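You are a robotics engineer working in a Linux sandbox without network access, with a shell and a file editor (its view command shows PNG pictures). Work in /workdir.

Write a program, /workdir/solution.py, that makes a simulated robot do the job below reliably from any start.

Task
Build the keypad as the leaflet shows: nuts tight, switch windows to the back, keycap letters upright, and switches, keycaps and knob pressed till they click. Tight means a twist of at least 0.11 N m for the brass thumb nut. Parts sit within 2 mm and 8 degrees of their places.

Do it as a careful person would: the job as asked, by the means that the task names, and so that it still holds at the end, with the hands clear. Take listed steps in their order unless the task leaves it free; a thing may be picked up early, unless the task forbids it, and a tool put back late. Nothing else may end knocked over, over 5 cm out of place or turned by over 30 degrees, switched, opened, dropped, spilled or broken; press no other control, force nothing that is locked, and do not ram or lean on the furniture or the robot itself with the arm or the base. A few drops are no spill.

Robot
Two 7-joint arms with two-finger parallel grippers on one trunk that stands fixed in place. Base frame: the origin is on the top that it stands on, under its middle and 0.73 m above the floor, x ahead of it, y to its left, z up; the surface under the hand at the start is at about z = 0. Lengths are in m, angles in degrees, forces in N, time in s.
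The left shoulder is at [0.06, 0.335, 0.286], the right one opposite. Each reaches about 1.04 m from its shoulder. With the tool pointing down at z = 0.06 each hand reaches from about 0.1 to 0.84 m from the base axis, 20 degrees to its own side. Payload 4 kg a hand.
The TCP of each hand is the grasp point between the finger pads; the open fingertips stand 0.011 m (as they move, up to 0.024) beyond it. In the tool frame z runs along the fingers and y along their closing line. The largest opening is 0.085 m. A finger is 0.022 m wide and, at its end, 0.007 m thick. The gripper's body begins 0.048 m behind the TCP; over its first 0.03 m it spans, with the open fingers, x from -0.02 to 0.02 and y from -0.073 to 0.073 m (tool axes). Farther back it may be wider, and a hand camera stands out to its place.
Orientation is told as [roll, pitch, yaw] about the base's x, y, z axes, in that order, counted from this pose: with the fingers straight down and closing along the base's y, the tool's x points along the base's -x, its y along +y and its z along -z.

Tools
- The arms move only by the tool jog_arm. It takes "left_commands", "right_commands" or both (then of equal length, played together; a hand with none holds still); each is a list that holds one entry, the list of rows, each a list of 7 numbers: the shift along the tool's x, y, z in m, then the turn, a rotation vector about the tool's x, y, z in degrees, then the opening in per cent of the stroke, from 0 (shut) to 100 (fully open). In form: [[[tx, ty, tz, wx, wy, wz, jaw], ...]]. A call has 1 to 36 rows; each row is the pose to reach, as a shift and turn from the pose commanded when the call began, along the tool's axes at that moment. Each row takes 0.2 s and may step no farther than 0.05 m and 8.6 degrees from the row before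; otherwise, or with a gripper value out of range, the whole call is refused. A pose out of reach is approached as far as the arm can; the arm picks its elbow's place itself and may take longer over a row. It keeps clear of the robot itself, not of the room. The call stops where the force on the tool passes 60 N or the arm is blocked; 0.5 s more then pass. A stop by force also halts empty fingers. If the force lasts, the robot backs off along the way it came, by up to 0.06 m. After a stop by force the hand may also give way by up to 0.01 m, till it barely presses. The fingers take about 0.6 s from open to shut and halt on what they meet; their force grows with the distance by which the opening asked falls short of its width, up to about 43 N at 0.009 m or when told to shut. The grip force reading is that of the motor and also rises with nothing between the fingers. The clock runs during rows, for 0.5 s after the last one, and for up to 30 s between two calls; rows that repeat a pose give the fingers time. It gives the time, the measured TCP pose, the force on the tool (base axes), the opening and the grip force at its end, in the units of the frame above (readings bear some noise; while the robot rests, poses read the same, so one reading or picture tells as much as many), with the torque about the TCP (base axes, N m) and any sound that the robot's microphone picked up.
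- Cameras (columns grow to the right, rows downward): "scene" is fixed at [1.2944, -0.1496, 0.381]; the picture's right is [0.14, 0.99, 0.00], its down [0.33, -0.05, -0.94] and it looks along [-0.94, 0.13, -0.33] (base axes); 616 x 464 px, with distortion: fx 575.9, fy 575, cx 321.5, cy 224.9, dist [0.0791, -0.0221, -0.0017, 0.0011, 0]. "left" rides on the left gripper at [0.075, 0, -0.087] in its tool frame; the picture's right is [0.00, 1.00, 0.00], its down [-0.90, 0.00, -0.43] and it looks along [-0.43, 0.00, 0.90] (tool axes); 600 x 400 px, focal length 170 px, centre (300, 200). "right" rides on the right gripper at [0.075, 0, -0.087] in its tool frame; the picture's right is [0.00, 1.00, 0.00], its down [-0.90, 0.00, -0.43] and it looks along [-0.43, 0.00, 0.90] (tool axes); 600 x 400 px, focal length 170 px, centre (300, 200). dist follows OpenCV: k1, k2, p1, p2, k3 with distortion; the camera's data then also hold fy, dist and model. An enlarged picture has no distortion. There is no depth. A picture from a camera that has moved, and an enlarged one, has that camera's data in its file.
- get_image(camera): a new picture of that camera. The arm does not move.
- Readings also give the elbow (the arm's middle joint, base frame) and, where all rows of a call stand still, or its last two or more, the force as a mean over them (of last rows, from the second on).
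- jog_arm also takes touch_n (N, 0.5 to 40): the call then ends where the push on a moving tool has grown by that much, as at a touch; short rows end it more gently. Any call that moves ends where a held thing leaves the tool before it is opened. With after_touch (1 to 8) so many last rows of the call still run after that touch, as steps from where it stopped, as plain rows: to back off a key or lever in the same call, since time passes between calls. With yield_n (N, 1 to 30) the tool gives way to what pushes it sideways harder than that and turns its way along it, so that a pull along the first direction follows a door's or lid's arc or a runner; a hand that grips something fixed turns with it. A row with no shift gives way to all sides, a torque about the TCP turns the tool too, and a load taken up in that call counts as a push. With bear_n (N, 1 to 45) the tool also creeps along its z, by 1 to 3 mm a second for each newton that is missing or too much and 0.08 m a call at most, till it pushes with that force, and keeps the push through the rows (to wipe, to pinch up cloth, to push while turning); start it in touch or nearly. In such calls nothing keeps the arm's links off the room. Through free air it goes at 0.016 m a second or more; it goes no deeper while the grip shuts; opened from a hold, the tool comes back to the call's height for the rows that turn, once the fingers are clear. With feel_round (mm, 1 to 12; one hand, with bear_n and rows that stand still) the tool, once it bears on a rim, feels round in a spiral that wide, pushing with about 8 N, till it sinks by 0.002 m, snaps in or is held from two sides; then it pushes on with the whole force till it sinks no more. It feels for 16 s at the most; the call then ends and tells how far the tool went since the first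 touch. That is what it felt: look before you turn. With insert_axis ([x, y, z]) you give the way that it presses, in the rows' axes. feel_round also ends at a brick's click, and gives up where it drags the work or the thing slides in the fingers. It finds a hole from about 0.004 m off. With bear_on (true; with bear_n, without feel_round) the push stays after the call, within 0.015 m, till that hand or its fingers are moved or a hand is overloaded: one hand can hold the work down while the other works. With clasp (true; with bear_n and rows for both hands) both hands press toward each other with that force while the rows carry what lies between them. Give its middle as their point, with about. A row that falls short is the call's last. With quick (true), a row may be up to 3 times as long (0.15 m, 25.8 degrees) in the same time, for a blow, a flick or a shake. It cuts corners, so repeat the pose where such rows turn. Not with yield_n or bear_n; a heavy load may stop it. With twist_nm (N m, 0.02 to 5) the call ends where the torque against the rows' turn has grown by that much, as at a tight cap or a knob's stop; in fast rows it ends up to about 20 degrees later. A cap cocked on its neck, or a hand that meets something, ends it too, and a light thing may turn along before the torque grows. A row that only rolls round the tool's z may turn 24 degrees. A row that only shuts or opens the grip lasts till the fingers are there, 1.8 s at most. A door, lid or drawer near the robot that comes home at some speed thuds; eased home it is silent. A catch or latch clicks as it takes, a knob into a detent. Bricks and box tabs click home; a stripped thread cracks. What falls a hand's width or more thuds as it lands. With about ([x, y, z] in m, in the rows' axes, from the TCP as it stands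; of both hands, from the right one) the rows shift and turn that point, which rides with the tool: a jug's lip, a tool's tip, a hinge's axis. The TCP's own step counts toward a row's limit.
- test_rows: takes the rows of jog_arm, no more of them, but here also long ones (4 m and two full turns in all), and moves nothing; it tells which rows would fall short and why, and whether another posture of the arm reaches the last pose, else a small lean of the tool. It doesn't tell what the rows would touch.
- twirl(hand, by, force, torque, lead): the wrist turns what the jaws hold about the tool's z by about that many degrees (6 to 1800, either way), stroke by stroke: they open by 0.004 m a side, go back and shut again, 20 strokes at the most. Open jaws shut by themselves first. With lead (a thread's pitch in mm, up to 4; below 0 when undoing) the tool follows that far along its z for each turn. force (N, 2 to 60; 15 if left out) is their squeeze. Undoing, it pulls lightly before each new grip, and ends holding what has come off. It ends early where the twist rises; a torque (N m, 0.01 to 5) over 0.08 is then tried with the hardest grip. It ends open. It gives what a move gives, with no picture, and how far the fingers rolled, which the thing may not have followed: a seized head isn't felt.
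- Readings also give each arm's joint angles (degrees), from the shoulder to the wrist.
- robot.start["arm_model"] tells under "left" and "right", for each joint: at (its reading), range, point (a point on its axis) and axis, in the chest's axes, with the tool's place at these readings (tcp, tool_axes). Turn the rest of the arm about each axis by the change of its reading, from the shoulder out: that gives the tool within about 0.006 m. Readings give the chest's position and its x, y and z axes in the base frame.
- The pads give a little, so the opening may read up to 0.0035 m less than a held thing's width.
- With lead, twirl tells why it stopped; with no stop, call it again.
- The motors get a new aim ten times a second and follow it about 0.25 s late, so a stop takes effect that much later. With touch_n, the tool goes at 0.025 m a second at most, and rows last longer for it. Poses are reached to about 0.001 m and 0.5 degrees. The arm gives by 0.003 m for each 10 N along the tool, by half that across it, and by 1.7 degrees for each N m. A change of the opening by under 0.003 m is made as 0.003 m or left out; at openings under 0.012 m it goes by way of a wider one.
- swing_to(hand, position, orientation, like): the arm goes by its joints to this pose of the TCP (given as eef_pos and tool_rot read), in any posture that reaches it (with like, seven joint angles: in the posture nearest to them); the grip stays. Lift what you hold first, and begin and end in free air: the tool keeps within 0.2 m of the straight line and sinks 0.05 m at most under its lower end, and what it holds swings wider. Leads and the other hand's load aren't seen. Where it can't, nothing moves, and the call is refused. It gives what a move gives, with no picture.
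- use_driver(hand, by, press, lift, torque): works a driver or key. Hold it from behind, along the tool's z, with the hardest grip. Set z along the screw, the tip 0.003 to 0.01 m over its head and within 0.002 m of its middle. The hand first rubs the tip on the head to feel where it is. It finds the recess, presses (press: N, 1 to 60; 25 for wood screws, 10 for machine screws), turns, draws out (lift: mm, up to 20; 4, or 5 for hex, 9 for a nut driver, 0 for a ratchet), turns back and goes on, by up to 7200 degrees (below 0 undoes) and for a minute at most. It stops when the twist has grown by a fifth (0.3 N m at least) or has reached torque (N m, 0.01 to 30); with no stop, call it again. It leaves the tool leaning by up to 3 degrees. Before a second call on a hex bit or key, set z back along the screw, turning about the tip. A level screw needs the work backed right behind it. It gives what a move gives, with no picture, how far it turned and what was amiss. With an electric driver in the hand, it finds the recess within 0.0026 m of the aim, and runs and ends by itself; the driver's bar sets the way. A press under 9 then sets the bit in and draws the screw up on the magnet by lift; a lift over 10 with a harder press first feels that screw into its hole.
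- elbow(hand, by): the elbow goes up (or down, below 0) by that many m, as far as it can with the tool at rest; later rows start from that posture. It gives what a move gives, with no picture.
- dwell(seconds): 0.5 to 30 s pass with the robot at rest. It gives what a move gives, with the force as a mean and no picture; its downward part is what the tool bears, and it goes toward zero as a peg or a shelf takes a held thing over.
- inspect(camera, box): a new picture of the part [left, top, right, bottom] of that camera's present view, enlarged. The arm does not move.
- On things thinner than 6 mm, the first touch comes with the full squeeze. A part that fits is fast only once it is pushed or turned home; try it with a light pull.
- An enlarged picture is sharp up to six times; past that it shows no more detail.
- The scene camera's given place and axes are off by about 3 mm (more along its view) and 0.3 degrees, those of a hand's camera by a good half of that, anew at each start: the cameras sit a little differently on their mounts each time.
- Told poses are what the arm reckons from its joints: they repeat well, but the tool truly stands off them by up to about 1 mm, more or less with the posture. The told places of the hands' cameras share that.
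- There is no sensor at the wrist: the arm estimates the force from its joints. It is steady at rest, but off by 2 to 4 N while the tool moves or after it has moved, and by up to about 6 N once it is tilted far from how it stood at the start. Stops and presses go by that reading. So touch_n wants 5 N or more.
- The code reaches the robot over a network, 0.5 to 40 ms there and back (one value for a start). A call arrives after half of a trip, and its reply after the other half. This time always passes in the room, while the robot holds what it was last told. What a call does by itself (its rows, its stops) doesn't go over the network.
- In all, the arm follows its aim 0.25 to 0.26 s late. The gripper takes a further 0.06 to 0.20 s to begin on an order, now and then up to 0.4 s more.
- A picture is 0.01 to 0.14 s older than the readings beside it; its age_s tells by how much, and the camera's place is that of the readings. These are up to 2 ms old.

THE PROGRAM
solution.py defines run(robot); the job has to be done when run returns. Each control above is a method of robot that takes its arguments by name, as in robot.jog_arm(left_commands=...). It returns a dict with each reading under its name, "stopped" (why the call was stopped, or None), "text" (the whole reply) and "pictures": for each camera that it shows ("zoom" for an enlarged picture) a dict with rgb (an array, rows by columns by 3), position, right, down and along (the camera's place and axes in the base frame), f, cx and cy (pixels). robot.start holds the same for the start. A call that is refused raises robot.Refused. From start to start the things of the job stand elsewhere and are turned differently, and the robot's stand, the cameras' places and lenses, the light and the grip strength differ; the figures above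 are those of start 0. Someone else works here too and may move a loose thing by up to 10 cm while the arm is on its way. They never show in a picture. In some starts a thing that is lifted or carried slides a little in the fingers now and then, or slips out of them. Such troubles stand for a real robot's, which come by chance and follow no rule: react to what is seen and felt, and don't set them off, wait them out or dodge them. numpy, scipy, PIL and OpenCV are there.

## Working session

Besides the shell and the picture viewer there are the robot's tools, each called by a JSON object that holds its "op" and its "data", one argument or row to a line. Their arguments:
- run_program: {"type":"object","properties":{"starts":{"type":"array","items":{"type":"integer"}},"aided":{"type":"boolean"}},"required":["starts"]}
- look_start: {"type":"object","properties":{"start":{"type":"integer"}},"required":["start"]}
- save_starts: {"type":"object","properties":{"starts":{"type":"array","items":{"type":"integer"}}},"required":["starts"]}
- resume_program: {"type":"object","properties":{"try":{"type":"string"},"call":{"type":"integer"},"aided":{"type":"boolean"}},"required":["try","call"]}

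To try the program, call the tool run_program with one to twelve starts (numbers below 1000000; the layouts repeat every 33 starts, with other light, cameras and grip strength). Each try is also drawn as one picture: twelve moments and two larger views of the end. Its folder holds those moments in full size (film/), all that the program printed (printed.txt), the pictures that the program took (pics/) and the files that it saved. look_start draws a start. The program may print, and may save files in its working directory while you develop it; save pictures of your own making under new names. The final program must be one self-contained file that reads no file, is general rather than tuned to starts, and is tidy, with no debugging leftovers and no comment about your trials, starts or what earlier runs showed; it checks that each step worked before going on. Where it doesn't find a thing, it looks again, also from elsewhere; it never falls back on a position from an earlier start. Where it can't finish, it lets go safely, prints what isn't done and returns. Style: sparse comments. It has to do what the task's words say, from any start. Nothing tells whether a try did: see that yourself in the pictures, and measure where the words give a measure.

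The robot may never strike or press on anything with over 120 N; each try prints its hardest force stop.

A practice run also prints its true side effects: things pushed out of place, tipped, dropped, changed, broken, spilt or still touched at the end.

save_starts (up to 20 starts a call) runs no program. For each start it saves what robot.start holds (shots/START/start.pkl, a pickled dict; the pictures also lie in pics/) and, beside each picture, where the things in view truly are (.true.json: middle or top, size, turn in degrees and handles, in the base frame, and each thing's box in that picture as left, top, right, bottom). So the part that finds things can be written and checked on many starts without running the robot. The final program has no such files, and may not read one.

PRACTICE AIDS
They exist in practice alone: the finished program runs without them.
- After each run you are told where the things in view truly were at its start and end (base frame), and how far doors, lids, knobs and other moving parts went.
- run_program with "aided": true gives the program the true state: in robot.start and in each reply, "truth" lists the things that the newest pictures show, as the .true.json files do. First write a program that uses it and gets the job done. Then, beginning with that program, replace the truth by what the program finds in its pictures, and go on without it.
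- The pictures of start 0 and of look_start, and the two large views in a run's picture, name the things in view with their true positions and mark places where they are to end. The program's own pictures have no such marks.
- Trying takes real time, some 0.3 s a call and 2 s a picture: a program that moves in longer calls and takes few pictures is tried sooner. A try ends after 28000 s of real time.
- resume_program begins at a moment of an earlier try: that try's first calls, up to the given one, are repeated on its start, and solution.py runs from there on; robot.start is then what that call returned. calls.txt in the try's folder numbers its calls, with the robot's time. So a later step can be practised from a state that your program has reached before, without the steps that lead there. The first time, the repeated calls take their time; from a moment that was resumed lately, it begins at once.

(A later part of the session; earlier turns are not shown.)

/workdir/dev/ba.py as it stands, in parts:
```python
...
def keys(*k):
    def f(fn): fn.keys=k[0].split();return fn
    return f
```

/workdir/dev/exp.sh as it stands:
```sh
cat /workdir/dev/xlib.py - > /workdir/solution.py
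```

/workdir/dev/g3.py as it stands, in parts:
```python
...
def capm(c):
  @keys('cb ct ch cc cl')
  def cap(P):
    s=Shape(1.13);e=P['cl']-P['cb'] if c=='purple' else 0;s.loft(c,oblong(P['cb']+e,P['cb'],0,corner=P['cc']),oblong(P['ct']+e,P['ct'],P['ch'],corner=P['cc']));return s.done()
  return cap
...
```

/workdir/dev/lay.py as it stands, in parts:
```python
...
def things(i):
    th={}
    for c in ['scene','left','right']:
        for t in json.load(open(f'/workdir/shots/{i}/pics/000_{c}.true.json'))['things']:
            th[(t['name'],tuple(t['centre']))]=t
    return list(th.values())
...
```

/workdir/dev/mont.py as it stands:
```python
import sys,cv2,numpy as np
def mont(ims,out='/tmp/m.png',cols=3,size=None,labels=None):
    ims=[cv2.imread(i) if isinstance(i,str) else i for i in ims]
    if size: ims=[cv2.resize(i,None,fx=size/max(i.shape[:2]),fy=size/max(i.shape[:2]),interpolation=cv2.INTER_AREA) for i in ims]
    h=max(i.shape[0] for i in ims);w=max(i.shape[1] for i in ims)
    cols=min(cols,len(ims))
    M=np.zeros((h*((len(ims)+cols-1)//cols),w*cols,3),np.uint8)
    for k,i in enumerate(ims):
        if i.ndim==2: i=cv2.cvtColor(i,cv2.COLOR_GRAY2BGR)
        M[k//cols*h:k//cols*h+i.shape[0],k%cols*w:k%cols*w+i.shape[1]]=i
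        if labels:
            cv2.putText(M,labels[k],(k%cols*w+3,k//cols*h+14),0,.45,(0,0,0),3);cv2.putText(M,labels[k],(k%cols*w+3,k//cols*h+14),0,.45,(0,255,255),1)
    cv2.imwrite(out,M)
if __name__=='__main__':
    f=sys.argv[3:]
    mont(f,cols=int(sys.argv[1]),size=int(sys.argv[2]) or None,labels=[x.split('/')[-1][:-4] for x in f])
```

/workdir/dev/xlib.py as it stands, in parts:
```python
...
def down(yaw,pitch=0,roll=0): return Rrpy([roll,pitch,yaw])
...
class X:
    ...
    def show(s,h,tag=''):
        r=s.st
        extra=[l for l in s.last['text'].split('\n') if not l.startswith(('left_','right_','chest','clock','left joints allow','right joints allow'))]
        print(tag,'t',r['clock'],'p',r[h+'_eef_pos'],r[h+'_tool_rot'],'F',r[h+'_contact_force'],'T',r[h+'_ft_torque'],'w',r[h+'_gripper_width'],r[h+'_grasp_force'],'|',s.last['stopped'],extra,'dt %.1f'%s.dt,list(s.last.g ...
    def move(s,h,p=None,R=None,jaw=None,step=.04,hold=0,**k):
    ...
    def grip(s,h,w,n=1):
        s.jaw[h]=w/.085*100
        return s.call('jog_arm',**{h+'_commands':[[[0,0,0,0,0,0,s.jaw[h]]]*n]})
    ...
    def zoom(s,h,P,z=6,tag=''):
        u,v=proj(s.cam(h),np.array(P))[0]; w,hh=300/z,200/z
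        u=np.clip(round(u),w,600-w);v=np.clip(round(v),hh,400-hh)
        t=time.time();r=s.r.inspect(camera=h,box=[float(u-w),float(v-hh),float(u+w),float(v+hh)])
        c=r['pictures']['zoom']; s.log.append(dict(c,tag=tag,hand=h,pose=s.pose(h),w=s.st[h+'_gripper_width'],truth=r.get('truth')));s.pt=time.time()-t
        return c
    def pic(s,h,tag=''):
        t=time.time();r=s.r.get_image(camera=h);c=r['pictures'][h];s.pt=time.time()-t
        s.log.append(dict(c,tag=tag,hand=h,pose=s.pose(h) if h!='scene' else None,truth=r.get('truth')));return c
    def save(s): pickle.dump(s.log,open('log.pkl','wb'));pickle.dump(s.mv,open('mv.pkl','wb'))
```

View /workdir/start0/pics/000_scene.png

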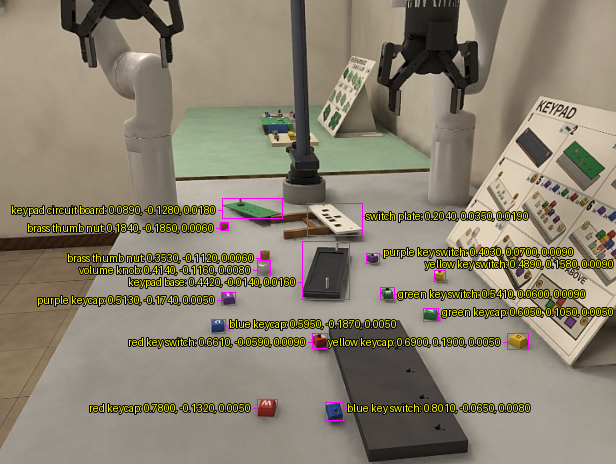

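```bash
cd /workdir/dev; python3 - <<'E'
from lay import *
for i in range(33):
    T={t['name']:t for t in things(i)}
    def f(n):
        t=T.get(n)
        return '%5.2f %5.2f %4d'%(*t['centre'][:2],t['yaw'])+(' t%2d'%t['tilt'] if t['tilt']>1 else '    ') if t else ' '*20
    print(i,'base',f('keypad base'),'board',f('keypad circuit board'),'plate',f('switch plate'),'leaf',f('keypad leaflet'),'block',f('black parts block'))
E
python3 - <<'E'
import sys; sys.path.insert(0,'/workdir/dev')
from lay import *
for t in things(6): print(t['name'],t['centre'],t['yaw'],t['tilt'],t['foot_top_z'])
print(things(6)[0])
E
```

```text
0 base  0.44 -0.01  -15     board  0.09 -0.13   26 t 5 plate  0.20  0.04   11     leaf                      block                     
1 base  0.56  0.11 -167     board  0.70  0.15   91     plate  0.79 -0.07  177     leaf                      block                     
2 base  0.62 -0.12  164     board  0.64 -0.02 -176     plate  0.83 -0.14  178     leaf                      block                     
3 base  0.10  0.13 -105     board  0.25  0.18  -69 t32 plate  0.36  0.24  -73     leaf                      block                     
4 base  0.21 -0.01 -115     board  0.35 -0.05  -83     plate  0.29  0.26 -107     leaf                      block                     
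5 base  0.21 -0.15   16     board                      plate  0.42  0.15  -85     leaf  0.57 -0.07  -89     block                     
6 base  0.24  0.15  165     board  0.28  0.34  -82     plate  0.43  0.34  -81     leaf                      block                     
7 base  0.49 -0.06    4     board  0.23 -0.15  -21     plate  0.21  0.03   26     leaf                      block                     
8 base  0.68  0.18  -36     board  0.69  0.03  173     plate  0.90 -0.00 -167     leaf                      block                     
9 base  0.17  0.14   92     board  0.26  0.41  127     plate  0.38  0.24  -90     leaf                      block                     
10 base  0.14  0.15   26     board  0.42  0.04   89     plate  0.28  0.33  -99     leaf  0.60  0.07  -89     block                     
11 base  0.48 -0.10  -82     board  0.22 -0.16  -54     plate  0.27  0.11   -9     leaf                      block                     
12 base  0.34  0.08    9     board  0.24  0.35   59 t13 plate  0.38  0.30 -113     leaf                      block                     
13 base  0.26  0.08 -125     board  0.19  0.46 -134     plate  0.43  0.30  -81     leaf  0.59  0.08  -88     block                     
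14 base  0.46  0.02 -176     board  0.14 -0.10  -86     plate  0.27  0.15  -12     leaf                      block                     
15 base  0.29 -0.11    0     board  0.12  0.17  131     plate  0.34  0.09  -89     leaf  0.55 -0.22  -94     block                     
16 base  0.60 -0.02 -120     board  0.92  0.07   11 t 5 plate  0.85 -0.05  170     leaf                      block                     
17 base  0.32  0.11  -25     board  0.19  0.43   80     plate  0.41  0.28  -97     leaf                      block                     
18 base  0.43  0.08 -102     board  0.20 -0.14  167     plate  0.23  0.15    1     leaf                      block                     
19 base  0.51  0.01 -179     board  0.89  0.18   33     plate  0.73  0.06  175     leaf                      block                     
20 base  0.30  0.24  -44     board  0.66  0.10   -9     plate  0.75 -0.06  179     leaf                      block                     
21 base  0.26 -0.14   -9     board  0.18  0.18  103 t29 plate  0.31  0.16  -75     leaf                      block                     
22 base  0.61  0.01 -179     board  0.88  0.14   14     plate  0.81 -0.04  160     leaf                      block                     
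23 base  0.78 -0.20  158     board  0.22 -0.08  151     plate  0.27  0.10   -3     leaf                      block                     
24 base  0.10 -0.04  -91     board  0.09  0.21    0     plate  0.28  0.19  -91     leaf                      block                     
25 base  0.23  0.27 -151     board  0.11  0.59   91     plate  0.29  0.49  -78     leaf                      block                     
26 base  0.23 -0.01  -34     board  0.14  0.17   25     plate  0.35  0.19 -102     leaf                      block                     
27 base  0.36 -0.24 -146     board  0.16 -0.05  -22 t13 plate  0.16  0.08    0     leaf                      block                     
28 base  0.38  0.14 -108     board  0.28  0.34   10 t 6 plate  0.47  0.34  -63     leaf                      block                     
29 base  0.60  0.01  -97     board  0.76  0.25  -89 t 7 plate  0.79  0.03  167     leaf  0.49 -0.27  175     block                     
30 base  0.43  0.15   -8     board  0.71  0.15   96     plate  0.79 -0.10 -179     leaf  0.48 -0.30  180     block                     
31 base  0.36 -0.04 -170     board  0.17  0.27   72     plate  0.39  0.16  -94     leaf                      block                     
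32 base  0.21  0.09  120     board  0.15  0.41  -90     plate  0.37  0.27  -80     leaf  0.55  0.01  -91     block                     
keypad base [0.24, 0.149, 0.016] 165.0 0 [0.0, 0.031]
keypad circuit board [0.284, 0.342, 0.01] -82.0 0 [0.0, 0.02]
switch plate [0.428, 0.339, 0.019] -81.0 0 [0.016, 0.021]
brass thumb nut [0.089, 0.187, 0.006] 84.0 0 [0.0, 0.012]
brass thumb nut [0.428, 0.148, 0.006] -151.0 0 [0.0, 0.012]
yellow key switch [0.452, 0.036, 0.009] -29.0 0 [0.0, 0.018]
red key switch [0.184, -0.312, 0.009] 8.0 0 [0.0, 0.018]
green key switch [0.316, 0.028, 0.009] 62.0 0 [0.0, 0.018]
blue key switch [0.442, -0.219, 0.009] -8.0 0 [0.0, 0.018]
purple key switch [0.425, 0.09, 0.009] 95.0 0 [0.0, 0.018]
yellow keycap [0.106, 0.04, 0.005] -169.0 0 [0.0, 0.011]
red keycap [0.453, -0.068, 0.005] 86.0 0 [0.0, 0.011]
green keycap [0.151, 0.034, 0.005] 40.0 0 [0.0, 0.011]
blue keycap [0.137, -0.105, 0.005] -20.0 0 [0.0, 0.011]
purple keycap [0.226, -0.09, 0.005] 145.0 0 [0.0, 0.011]
volume knob [0.103, 0.233, 0.008] 82.0 0 [0.0, 0.016]
{'name': 'keypad base', 'centre': [0.24, 0.149, 0.016], 'size': [0.18, 0.056, 0.031], 'yaw': 165.0, 'tilt': 0, 'foot_top_z': [0.0, 0.031], 'box': [401, 0, 479, 87]}
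```

```bash
cd /workdir/dev; time python3 g1.py | grep -v '^  '; python3 g3.py
```

```text
[1.11 0.99 0.9 ]
mount [ 0.15  2.45 -2.31] [-0.18 -0.14  0.1 ] +- [0.1  0.14 0.2 ] [0.04 0.04 0.03]

mount [ 0.24  2.4  -2.32] [-0.17 -0.17  0.1 ] +- [0.08 0.1  0.14] [0.03 0.03 0.03]
bh=12.87(0.11)
mount [ 0.23  2.12 -1.68] [-0.16 -0.17  0.1 ] +- [0.07 0.1  0.16] [0.03 0.02 0.02]
bh=10.89(0.16) sh=28.94(0.45) sd=5.07(0.02) st=1.88(0.79) sc=1.85(0.44) sx=78.00(0.02) sy=8.01(0.02) hd=4.93(0.06) kw=14.14(0.02) k0=1.99(0.03) kp=19.05(0.02) k4=52.95(0.03) ky=9.51(0.01) ex=-45.95(0.04) ew=14.10(0.05) ct=1.42(0.11) cd=5.11(0.06) pd=5.14(0.03) eb=11.58(0.10) eh=7.16(0.24) ed=5.90(0.23) et=19.88(0.28) z0=2.62(0.44) z1=7.23(0.29) z2=8.04(0.31) z3=13.52(0.30) z4=17.64(0.28) wl=12.16(0.37) wf=15.61(0.03) wu=14.27(0.21) wt=12.71(0.13) ww=8.13(0.04) w0=3.13(0.08) w1=6.88(0.02) wz=13.82(0.29) wy=11.01(0.29) cl=4.04(0.03) cw=1.26(0.02)
[316.06  26.95  -0.48] 61.92178599797109
[238.86 149.04   1.65] 164.9625177855851
[427.59 337.74  15.4 ] -80.76788812556183
[283.34 341.08  -0.54] -82.46323762821876
mount [-3.72  1.01 -0.43] [0.11 1.27 0.53] +- [0.46 0.29 0.12] [0.12 0.19 0.1 ]

mount [-1.17  1.07  0.04] [0.18 0.21 0.06] +- [0.31 0.28 0.14] [0.11 0.13 0.08]
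cb=17.90(0.03) cl=22.75(0.04) ct=14.41(0.10) ch=9.29(0.09) cc=0.50(0.03) nd=16.37(0.08) nh=11.23(0.11) nw=5.57(0.04) kd=20.41(0.07) kb=21.03(0.09) kh=15.36(0.23) kt=19.77(0.28)
[465.33  77.75  -0.03] 141.26054263033646 [array([0.18, 0.87]), array([0.08, 1.  ]), array([0.11, 0.88]), array([0.14, 1.  ]), array([0.2 , 0.86]), array([0.16, 1.  ])]
[616.78 157.46   0.01] -1.7859385356744877 [array([0.1, 0.9]), array([0.09, 1.  ])]
[295.35 157.55  -0.03] 90.8763065862077 [array([0.17, 0.89]), array([0.13, 1.  ]), array([0.26, 0.91]), array([0.14, 1.  ])]
[623.41  86.63   0.09] 8.523341258541368 [array([0.22, 0.88]), array([0.26, 1.  ]), array([0.21, 0.92]), array([0.56, 0.89])]
[566.31 125.01  -0.04] 66.97120544521523 [array([0.32, 0.86]), array([0.61, 0.73]), array([0.26, 0.88]), array([0.63, 0.77])]
real	0m9.603s
user	0m11.247s
sys	0m0.482s
```

View /tmp/m.png

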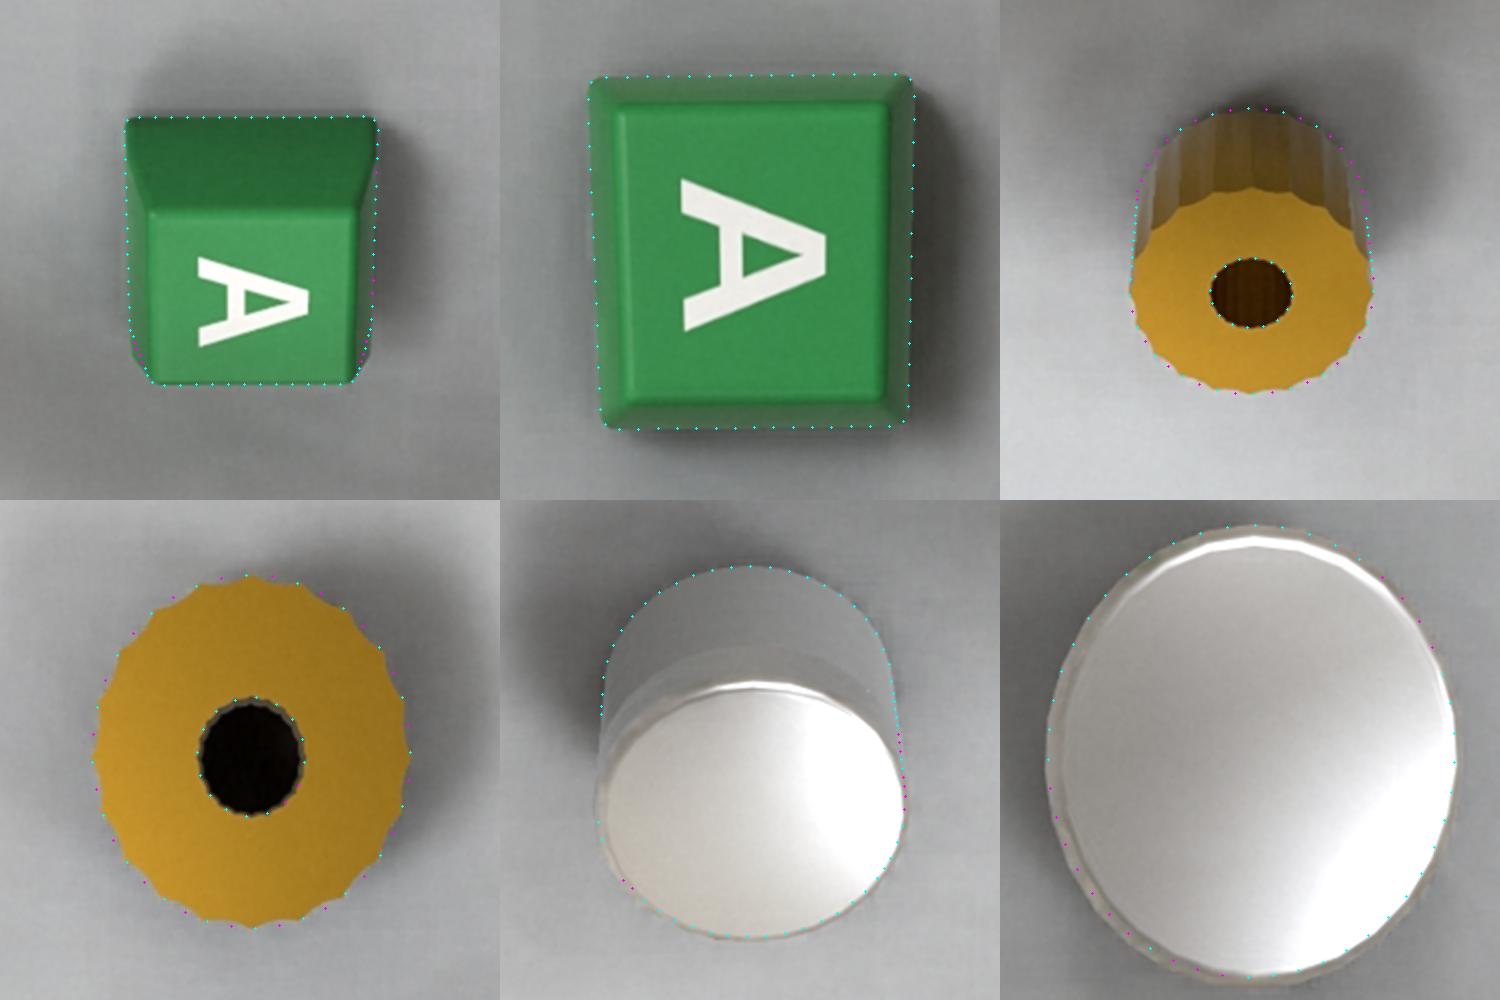

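```bash
cd /workdir/dev; sed -i "s/cc=.4,/cc=.4,cs=4,/; s/@keys('cb ct ch cc cl')/@keys('cb ct ch cc cl cs')/; s/oblong(P\['cb'\]+e,P\['cb'\],0,corner=P\['cc'\]),/&oblong(P['cb']+e,P['cb'],P['cs'],corner=P['cc']),/" g3.py; python3 g3.py | tail -7
bash exp.sh <<'E'
def tr(x,*names):
    r=x.r.get_image(camera='scene');T=r['truth'];r=x.r.get_image(camera='left');T={(t['name'],tuple(t['centre'])):t for t in T+r['truth']}
    for t in T.values():
        if any(n in t['name'] for n in names): print('   ',t['name'],t['centre'],t['yaw'],t['tilt'],t['foot_top_z'])
def tip(w): return np.sqrt(.05715**2-(w/2-.0055)**2)-.0326
def run(robot):
    x=X(robot);h='left'
    B=np.array([.2389,.1490]);by=164.96
    x.move('right',[.3,-.33,.3],down(90))
    for name,p,yaw,z0,z1 in (('board',[.2833,.3411],-82.46,0,.013),('plate',[.4276,.3377],-80.77,.016,.0146)):
        x.move(h,[*p,.15],down(yaw),jaw=75)
        tr(x,name,'base')
        zt=tip(.052)+.0003
        x.move(h,[*p,z0+zt+.01])
        x.move(h,[*p,z0+zt],step=.003,hold=2);x.show(h,'down')
        x.zoom(h,[*p,z0],2)
        x.grip(h,.040,3);x.show(h,'grip');x.zoom(h,[*p,z0],2)
        x.move(h,[*p,z0+zt+.01],step=.003);x.move(h,[*p,.09],step=.02);x.show(h,'up');x.pic(h);tr(x,name)
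        x.move(h,[*B,.09],down(by),step=.02);x.move(h,[*B,.034+zt],step=.01,hold=2);x.show(h,'over');x.pic(h);tr(x,name)
        x.move(h,[*B,.008+zt],step=.002,touch_n=8);x.show(h,'set');x.pic(h);tr(x,name,'base')
        x.grip(h,.066,3);x.move(h,[*B,.1]);x.pic(h);tr(x,name,'base')
    x.save()
E
```

```text
mount [-1.26  1.69 -0.36] [0.37 0.25 0.08] +- [0.34 0.27 0.14] [0.11 0.14 0.08]
cb=17.43(0.04) cl=22.18(0.05) ct=14.19(0.10) ch=9.93(0.10) cc=0.44(0.04) cs=4.03(0.18) nd=16.41(0.07) nh=11.25(0.11) nw=5.57(0.04) kd=20.50(0.07) kb=20.96(0.08) kh=15.50(0.25) kt=19.82(0.31)
[465.33  77.74  -0.09] 141.26219367972638 [array([0.14, 0.98]), array([0.1, 1. ]), array([0.1 , 0.98]), array([0.16, 1.  ]), array([0.15, 0.96]), array([0.17, 1.  ])]
[616.77 157.46  -0.03] -1.7934632916147526 [array([0.11, 0.99]), array([0.11, 1.  ])]
[295.35 157.54  -0.07] 90.88430223937884 [array([0.14, 0.99]), array([0.12, 1.  ]), array([0.12, 0.99]), array([0.11, 1.  ])]
[623.43  86.66   0.18] -2.570121644710269 [array([0.23, 0.83]), array([0.21, 1.  ]), array([0.18, 0.92]), array([0.57, 1.  ])]
[566.35 125.04   0.01] 62.25571869374544 [array([0.26, 0.93]), array([0.48, 0.75]), array([0.23, 0.88]), array([0.76, 0.73])]
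```

{"op": "run_program", "data": {
  "starts": [39],
  "aided": true
}}

```text
start 39: the program ran to its end; ended at 54 s after 55 calls; force stops 0; side effects: none; picture: runs/009_start39/film.png
truly, at the start (base frame, m): keypad base middle [0.24, 0.149, 0.016], turned 165.0 degrees; keypad circuit board middle [0.284, 0.342, 0.01], turned -82.0 degrees; switch plate middle [0.428, 0.339, 0.019], turned -81.0 degrees; brass thumb nut middle [0.089, 0.187, 0.006], turned 84.0 degrees; brass thumb nut middle [0.428, 0.148, 0.006], turned -151.0 degrees; yellow key switch middle [0.452, 0.036, 0.009], turned -29.0 degrees; red key switch middle [0.184, -0.312, 0.009], turned 8.0 degrees; green key switch middle [0.316, 0.027, 0.009], turned 62.0 degrees; blue key switch middle [0.442, -0.219, 0.009], turned -8.0 degrees; purple key switch middle [0.425, 0.09, 0.009], turned 95.0 degrees; yellow keycap middle [0.106, 0.04, 0.005], turned -169.0 degrees; red keycap middle [0.453, -0.068, 0.005], turned 86.0 degrees; green keycap middle [0.152, 0.034, 0.005], turned 40.0 degrees; blue keycap middle [0.137, -0.105, 0.005], turned -20.0 degrees; purple keycap middle [0.226, -0.09, 0.005], turned 145.0 degrees; volume knob middle [0.103, 0.233, 0.008], turned 82.0 degrees
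truly, at the end (base frame, m): keypad base middle [0.24, 0.149, 0.016], turned 165.0 degrees; keypad circuit board middle [0.284, 0.342, 0.01], turned -82.0 degrees; switch plate middle [0.24, 0.151, 0.028], turned 165.0 degrees; brass thumb nut middle [0.089, 0.187, 0.006], turned 84.0 degrees; brass thumb nut middle [0.428, 0.148, 0.006], turned -151.0 degrees; red key switch middle [0.184, -0.312, 0.009], turned 8.0 degrees; green key switch middle [0.316, 0.027, 0.009], turned 62.0 degrees; blue key switch middle [0.442, -0.219, 0.009], turned -8.0 degrees; purple key switch middle [0.425, 0.09, 0.009], turned 95.0 degrees; yellow keycap middle [0.106, 0.04, 0.005], turned -169.0 degrees; green keycap middle [0.152, 0.034, 0.005], turned 40.0 degrees; blue keycap middle [0.137, -0.105, 0.005], turned -20.0 degrees; purple keycap middle [0.226, -0.09, 0.005], turned 145.0 degrees; volume knob middle [0.103, 0.233, 0.008], turned 82.0 degrees; board rest middle [0.385, 0.345, 0.008], turned -81.0 degrees; black parts block middle [0.291, -0.102, 0.007], turned -94.0 degrees
.1, -82.4] F [-0.8, 0.3, 0.8] T [-0.05, 0.01, -0.1] w 0.0405 0.1 | None [] dt 0.6 []
    keypad circuit board [0.284, 0.342, 0.01] -82.0 0 [0.0, 0.02]
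over t 28.9 p [0.2383, 0.1491, 0.0555] [0.2, 0.0, 165.0] F [0.4, -1.4, 0.0] T [0.18, 0.23, 0.06] w 0.0405 0.1 | None [] dt 0.8 []
    keypad circuit board [0.284, 0.342, 0.01] -82.0 0 [0.0, 0.02]
set t 32.0 p [0.2385, 0.1495, 0.0364] [0.2, 0.0, 165.0] F [-1.3, -0.6, 0.7] T [0.07, 0.0, 0.06] w 0.0405 0.0 | stopped in row 12 (left hand): the force on the tool changed by as much as was asked; the commanded pose now lies on the row's line, as far along as the tool got ["stopped in row 12 (left hand): the force on the tool changed by as much as was asked; the commanded pose now lies on the row's line, as far along as the tool got"] dt 1.6 []
    keypad base [0.24, 0.149, 0.016] 165.0 0 [0.0, 0.031]
    keypad circuit board [0.284, 0.342, 0.01] -82.0 0 [0.0, 0.02]
    keypad base [0.24, 0.149, 0.016] 165.0 0 [0.0, 0.031]
    keypad circuit board [0.284, 0.342, 0.01] -82.0 0 [0.0, 0.02]
    keypad base [0.24, 0.149, 0.016] 165.0 0 [0.0, 0.031]
    switch plate [0.428, 0.339, 0.019] -81.0 0 [0.016, 0.021]
down t 41.0 p [0.428, 0.3368, 0.037] [-0.1, -0.2, -81.0] F [0.0, -0.9, -0.7] T [0.1, 0.16, -0.01] w 0.0633 0.0 | None [] dt 0.8 []
grip t 42.5 p [0.4281, 0.3369, 0.0372] [-0.2, -0.2, -81.0] F [0.1, -0.7, 0.1] T [0.08, 0.15, -0.04] w 0.052 39.1 | None [] dt 1.2 []
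up t 45.0 p [0.4278, 0.3369, 0.0901] [-0.1, -0.1, -81.0] F [-0.3, -1.0, -1.6] T [0.24, 0.0, -0.16] w 0.052 39.2 | None [] dt 1.2 []
    switch plate [0.428, 0.339, 0.071] -81.0 0 [0.069, 0.074]
over t 50.4 p [0.2389, 0.148, 0.0549] [0.2, 0.0, 164.9] F [0.2, -1.6, -1.4] T [0.16, 0.02, 0.17] w 0.052 38.7 | None [] dt 1.5 []
    switch plate [0.241, 0.148, 0.037] 165.0 0 [0.034, 0.039]
set t 51.8 p [0.2388, 0.1485, 0.0519] [0.2, 0.0, 164.9] F [0.6, 0.1, 1.0] T [0.0, 0.38, -0.05] w 0.052 38.6 | stopped in row 4 (left hand): the force on the tool changed by as much as was asked; the commanded pose now lies on the row's line, as far along as the tool got ["stopped in row 4 (left hand): the force on the tool changed by as much as was asked; the commanded pose now lies on the row's line, as far along as the tool got"] dt 1.3 []
    keypad base [0.24, 0.149, 0.016] 165.0 0 [0.0, 0.031]
    switch plate [0.241, 0.148, 0.033] 165.0 0 [0.031, 0.036]
    keypad base [0.24, 0.149, 0.016] 165.0 0 [0.0, 0.031]
    switch plate [0.24, 0.151, 0.028] 165.0 28 [0.014, 0.043]
```

```bash
cd /workdir; head -8 runs/009_start39/printed.txt | cut -c1-220; ls runs/009_start39/pics; python3 - <<'E'
import pickle,sys,cv2
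sys.path.insert(0,'dev');from mont import mont
L=pickle.load(open('runs/009_start39/log.pkl','rb'))
mont([L[i]['rgb'][...,::-1] for i in (0,1,7,9,10,11)])
E
```

```text
    keypad base [0.24, 0.149, 0.016] 165.0 0 [0.0, 0.031]
    keypad circuit board [0.284, 0.342, 0.01] -82.0 0 [0.0, 0.02]
SHORT t 18.6 p [0.2849, 0.3411, 0.0414] [-0.4, -0.1, -82.4] F [-0.4, -0.5, -0.1] T [0.01, 0.07, -0.02] w 0.0644 0.0 | None ['left hand out of reach, approached as far as the arm can: row 3 (row 3: joint 4, 7 at its end (
SHORT t 20.1 p [0.2862, 0.3415, 0.0308] [-0.7, 0.2, -82.4] F [-0.1, -1.3, -0.1] T [0.14, 0.1, 0.03] w 0.0644 0.0 | None ['left hand out of reach, approached as far as the arm can: row 5 (row 5: joint 4, 7 at its end (1 i
down t 20.1 p [0.2862, 0.3415, 0.0308] [-0.7, 0.2, -82.4] F [-0.1, -1.3, -0.1] T [0.14, 0.1, 0.03] w 0.0644 0.0 | None ['left hand out of reach, approached as far as the arm can: row 5 (row 5: joint 4, 7 at its end (1 is
grip t 21.6 p [0.2862, 0.3415, 0.0308] [-0.7, 0.2, -82.4] F [-0.1, -1.3, -0.1] T [0.13, 0.08, 0.04] w 0.0405 0.0 | None [] dt 0.8 []
up t 23.6 p [0.2835, 0.341, 0.0904] [-0.8, 0.1, -82.4] F [-0.8, 0.3, 0.8] T [-0.05, 0.01, -0.1] w 0.0405 0.1 | None [] dt 0.6 []
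    keypad circuit board [0.284, 0.342, 0.01] -82.0 0 [0.0, 0.02]
000_left.json
000_left.png
000_right.json
000_right.png
000_scene.json
000_scene.png
005_scene.json
005_scene.png
006_left.json
006_left.png
010_zoom.json
010_zoom.png
012_zoom.json
012_zoom.png
015_left.json
015_left.png
016_scene.json
016_scene.png
017_left.json
017_left.png
021_left.json
021_left.png
022_scene.json
022_scene.png
023_left.json
023_left.png
025_left.json
025_left.png
026_scene.json
026_scene.png
027_left.json
027_left.png
030_left.json
030_left.png
031_scene.json
031_scene.png
032_left.json
032_left.png
034_scene.json
034_scene.png
035_left.json
035_left.png
038_zoom.json
038_zoom.png
040_zoom.json
040_zoom.png
044_left.json
044_left.png
045_scene.json
045_scene.png
046_left.json
046_left.png
050_left.json
050_left.png
051_scene.json
051_scene.png
052_left.json
052_left.png
054_left.json
054_left.png
055_scene.json
055_scene.png
056_left.json
056_left.png
059_left.json
059_left.png
060_scene.json
060_scene.png
061_left.json
061_left.png
```

View /tmp/m.png

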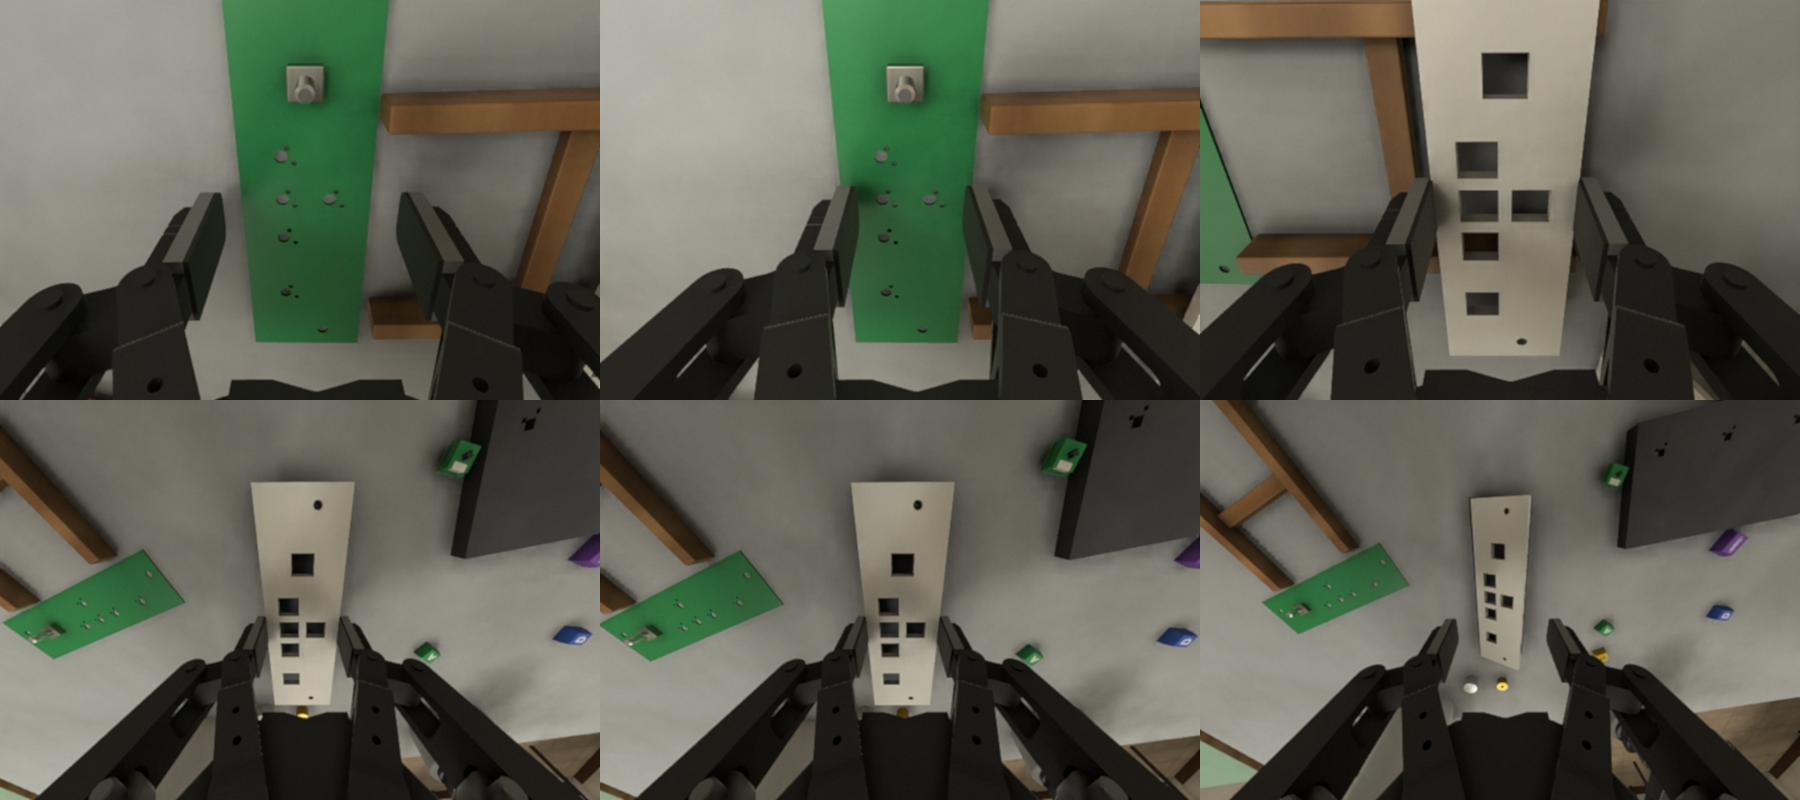

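```bash
cd /workdir/dev; python3 - <<'E'
from ba import *
L=pickle.load(open('geo1.pkl','rb'))
print([(i,c['tag'],round(c['f']),c.get('w')) for i,c in enumerate(L) if 'key' not in c['tag']])
s=pickle.load(open('../shots/6/start.pkl','rb'));print(s['arm_model']['left'],s['chest position'],s['chest axes']); print(s.keys())
F=[c for c in L if 'fing' in c['tag']]
mont([c['rgb'][...,::-1] for c in F][:6])
E
```

```text
[(0, 'full', 170, None), (13, 'volume knob', 1019, 0.0851), (14, 'volume knob', 1019, 0.0851), (15, 'volume knob', 1019, 0.0851), (16, 'volume knob', 1019, 0.0851), (17, 'brass thumb nut', 1019, 0.0851), (18, 'brass thumb nut', 1019, 0.0851), (19, 'brass thumb nut', 1019, 0.0851), (20, 'brass thumb nut', 1019, 0.0851), (27, 'fingers', 509, 0.0851), (28, 'fingers', 509, 0.0504), (29, 'fingers', 509, 0.0304), (30, 'fingers', 509, 0.0165), (31, 'fingers', 509, 0.0), (32, 'full', 170, None)]
{'at': [13.36, 11.03, 34.76, 96.78, -6.58, 74.25, -157.28], 'range': [[-175.0, 175.0], [-126.0, 126.0], [-175.0, 175.0], [2.0, 145.0], [-175.0, 175.0], [-117.0, 117.0], [-175.0, 175.0]], 'point': [[0.06, 0.33, -0.1283], [0.0612, 0.3352, 0.0], [0.1019, 0.3321, 0.2065], [0.1433, 0.3169, 0.4123], [0.3307, 0.3883, 0.3549], [0.4248, 0.4275, 0.3261], [0.4248, 0.4271, 0.1587]], 'axis': [[0.0, 0.0, -1.0], [0.2311, 0.9729, 0.0], [0.1862, -0.0442, 0.9815], [-0.3546, 0.9286, 0.1091], [0.8879, 0.371, -0.272], [-0.3859, 0.9226, -0.0012], [-0.0001, -0.0013, -1.0]], 'slides': [False, False, False, False, False, False, False], 'tcp': [0.4248, 0.4269, 0.0166], 'tool_axes': [[-1.0, 0.0004, 0.0001], [0.0004, 1.0, -0.0013], [-0.0001, -0.0013, -1.0]]} [-0.0002, -0.0001, 0.2856] [[1.0, 0.0004, 0.0], [-0.0004, 1.0, 0.0], [0.0, 0.0, 1.0]]
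dict_keys(['stopped', 'text', 'clock', 'left_eef_pos', 'left_tool_rot', 'left_contact_force', 'left_ft_torque', 'left_gripper_width', 'left_grasp_force', 'left_joint angles', 'left_elbow', 'right_eef_pos', 'right_tool_rot', 'right_contact_force', 'right_ft_torque', 'right_gripper_width', 'right_grasp_force', 'right_joint angles', 'right_elbow', 'chest position', 'chest axes', 'pictures', 'arm_model'])
```

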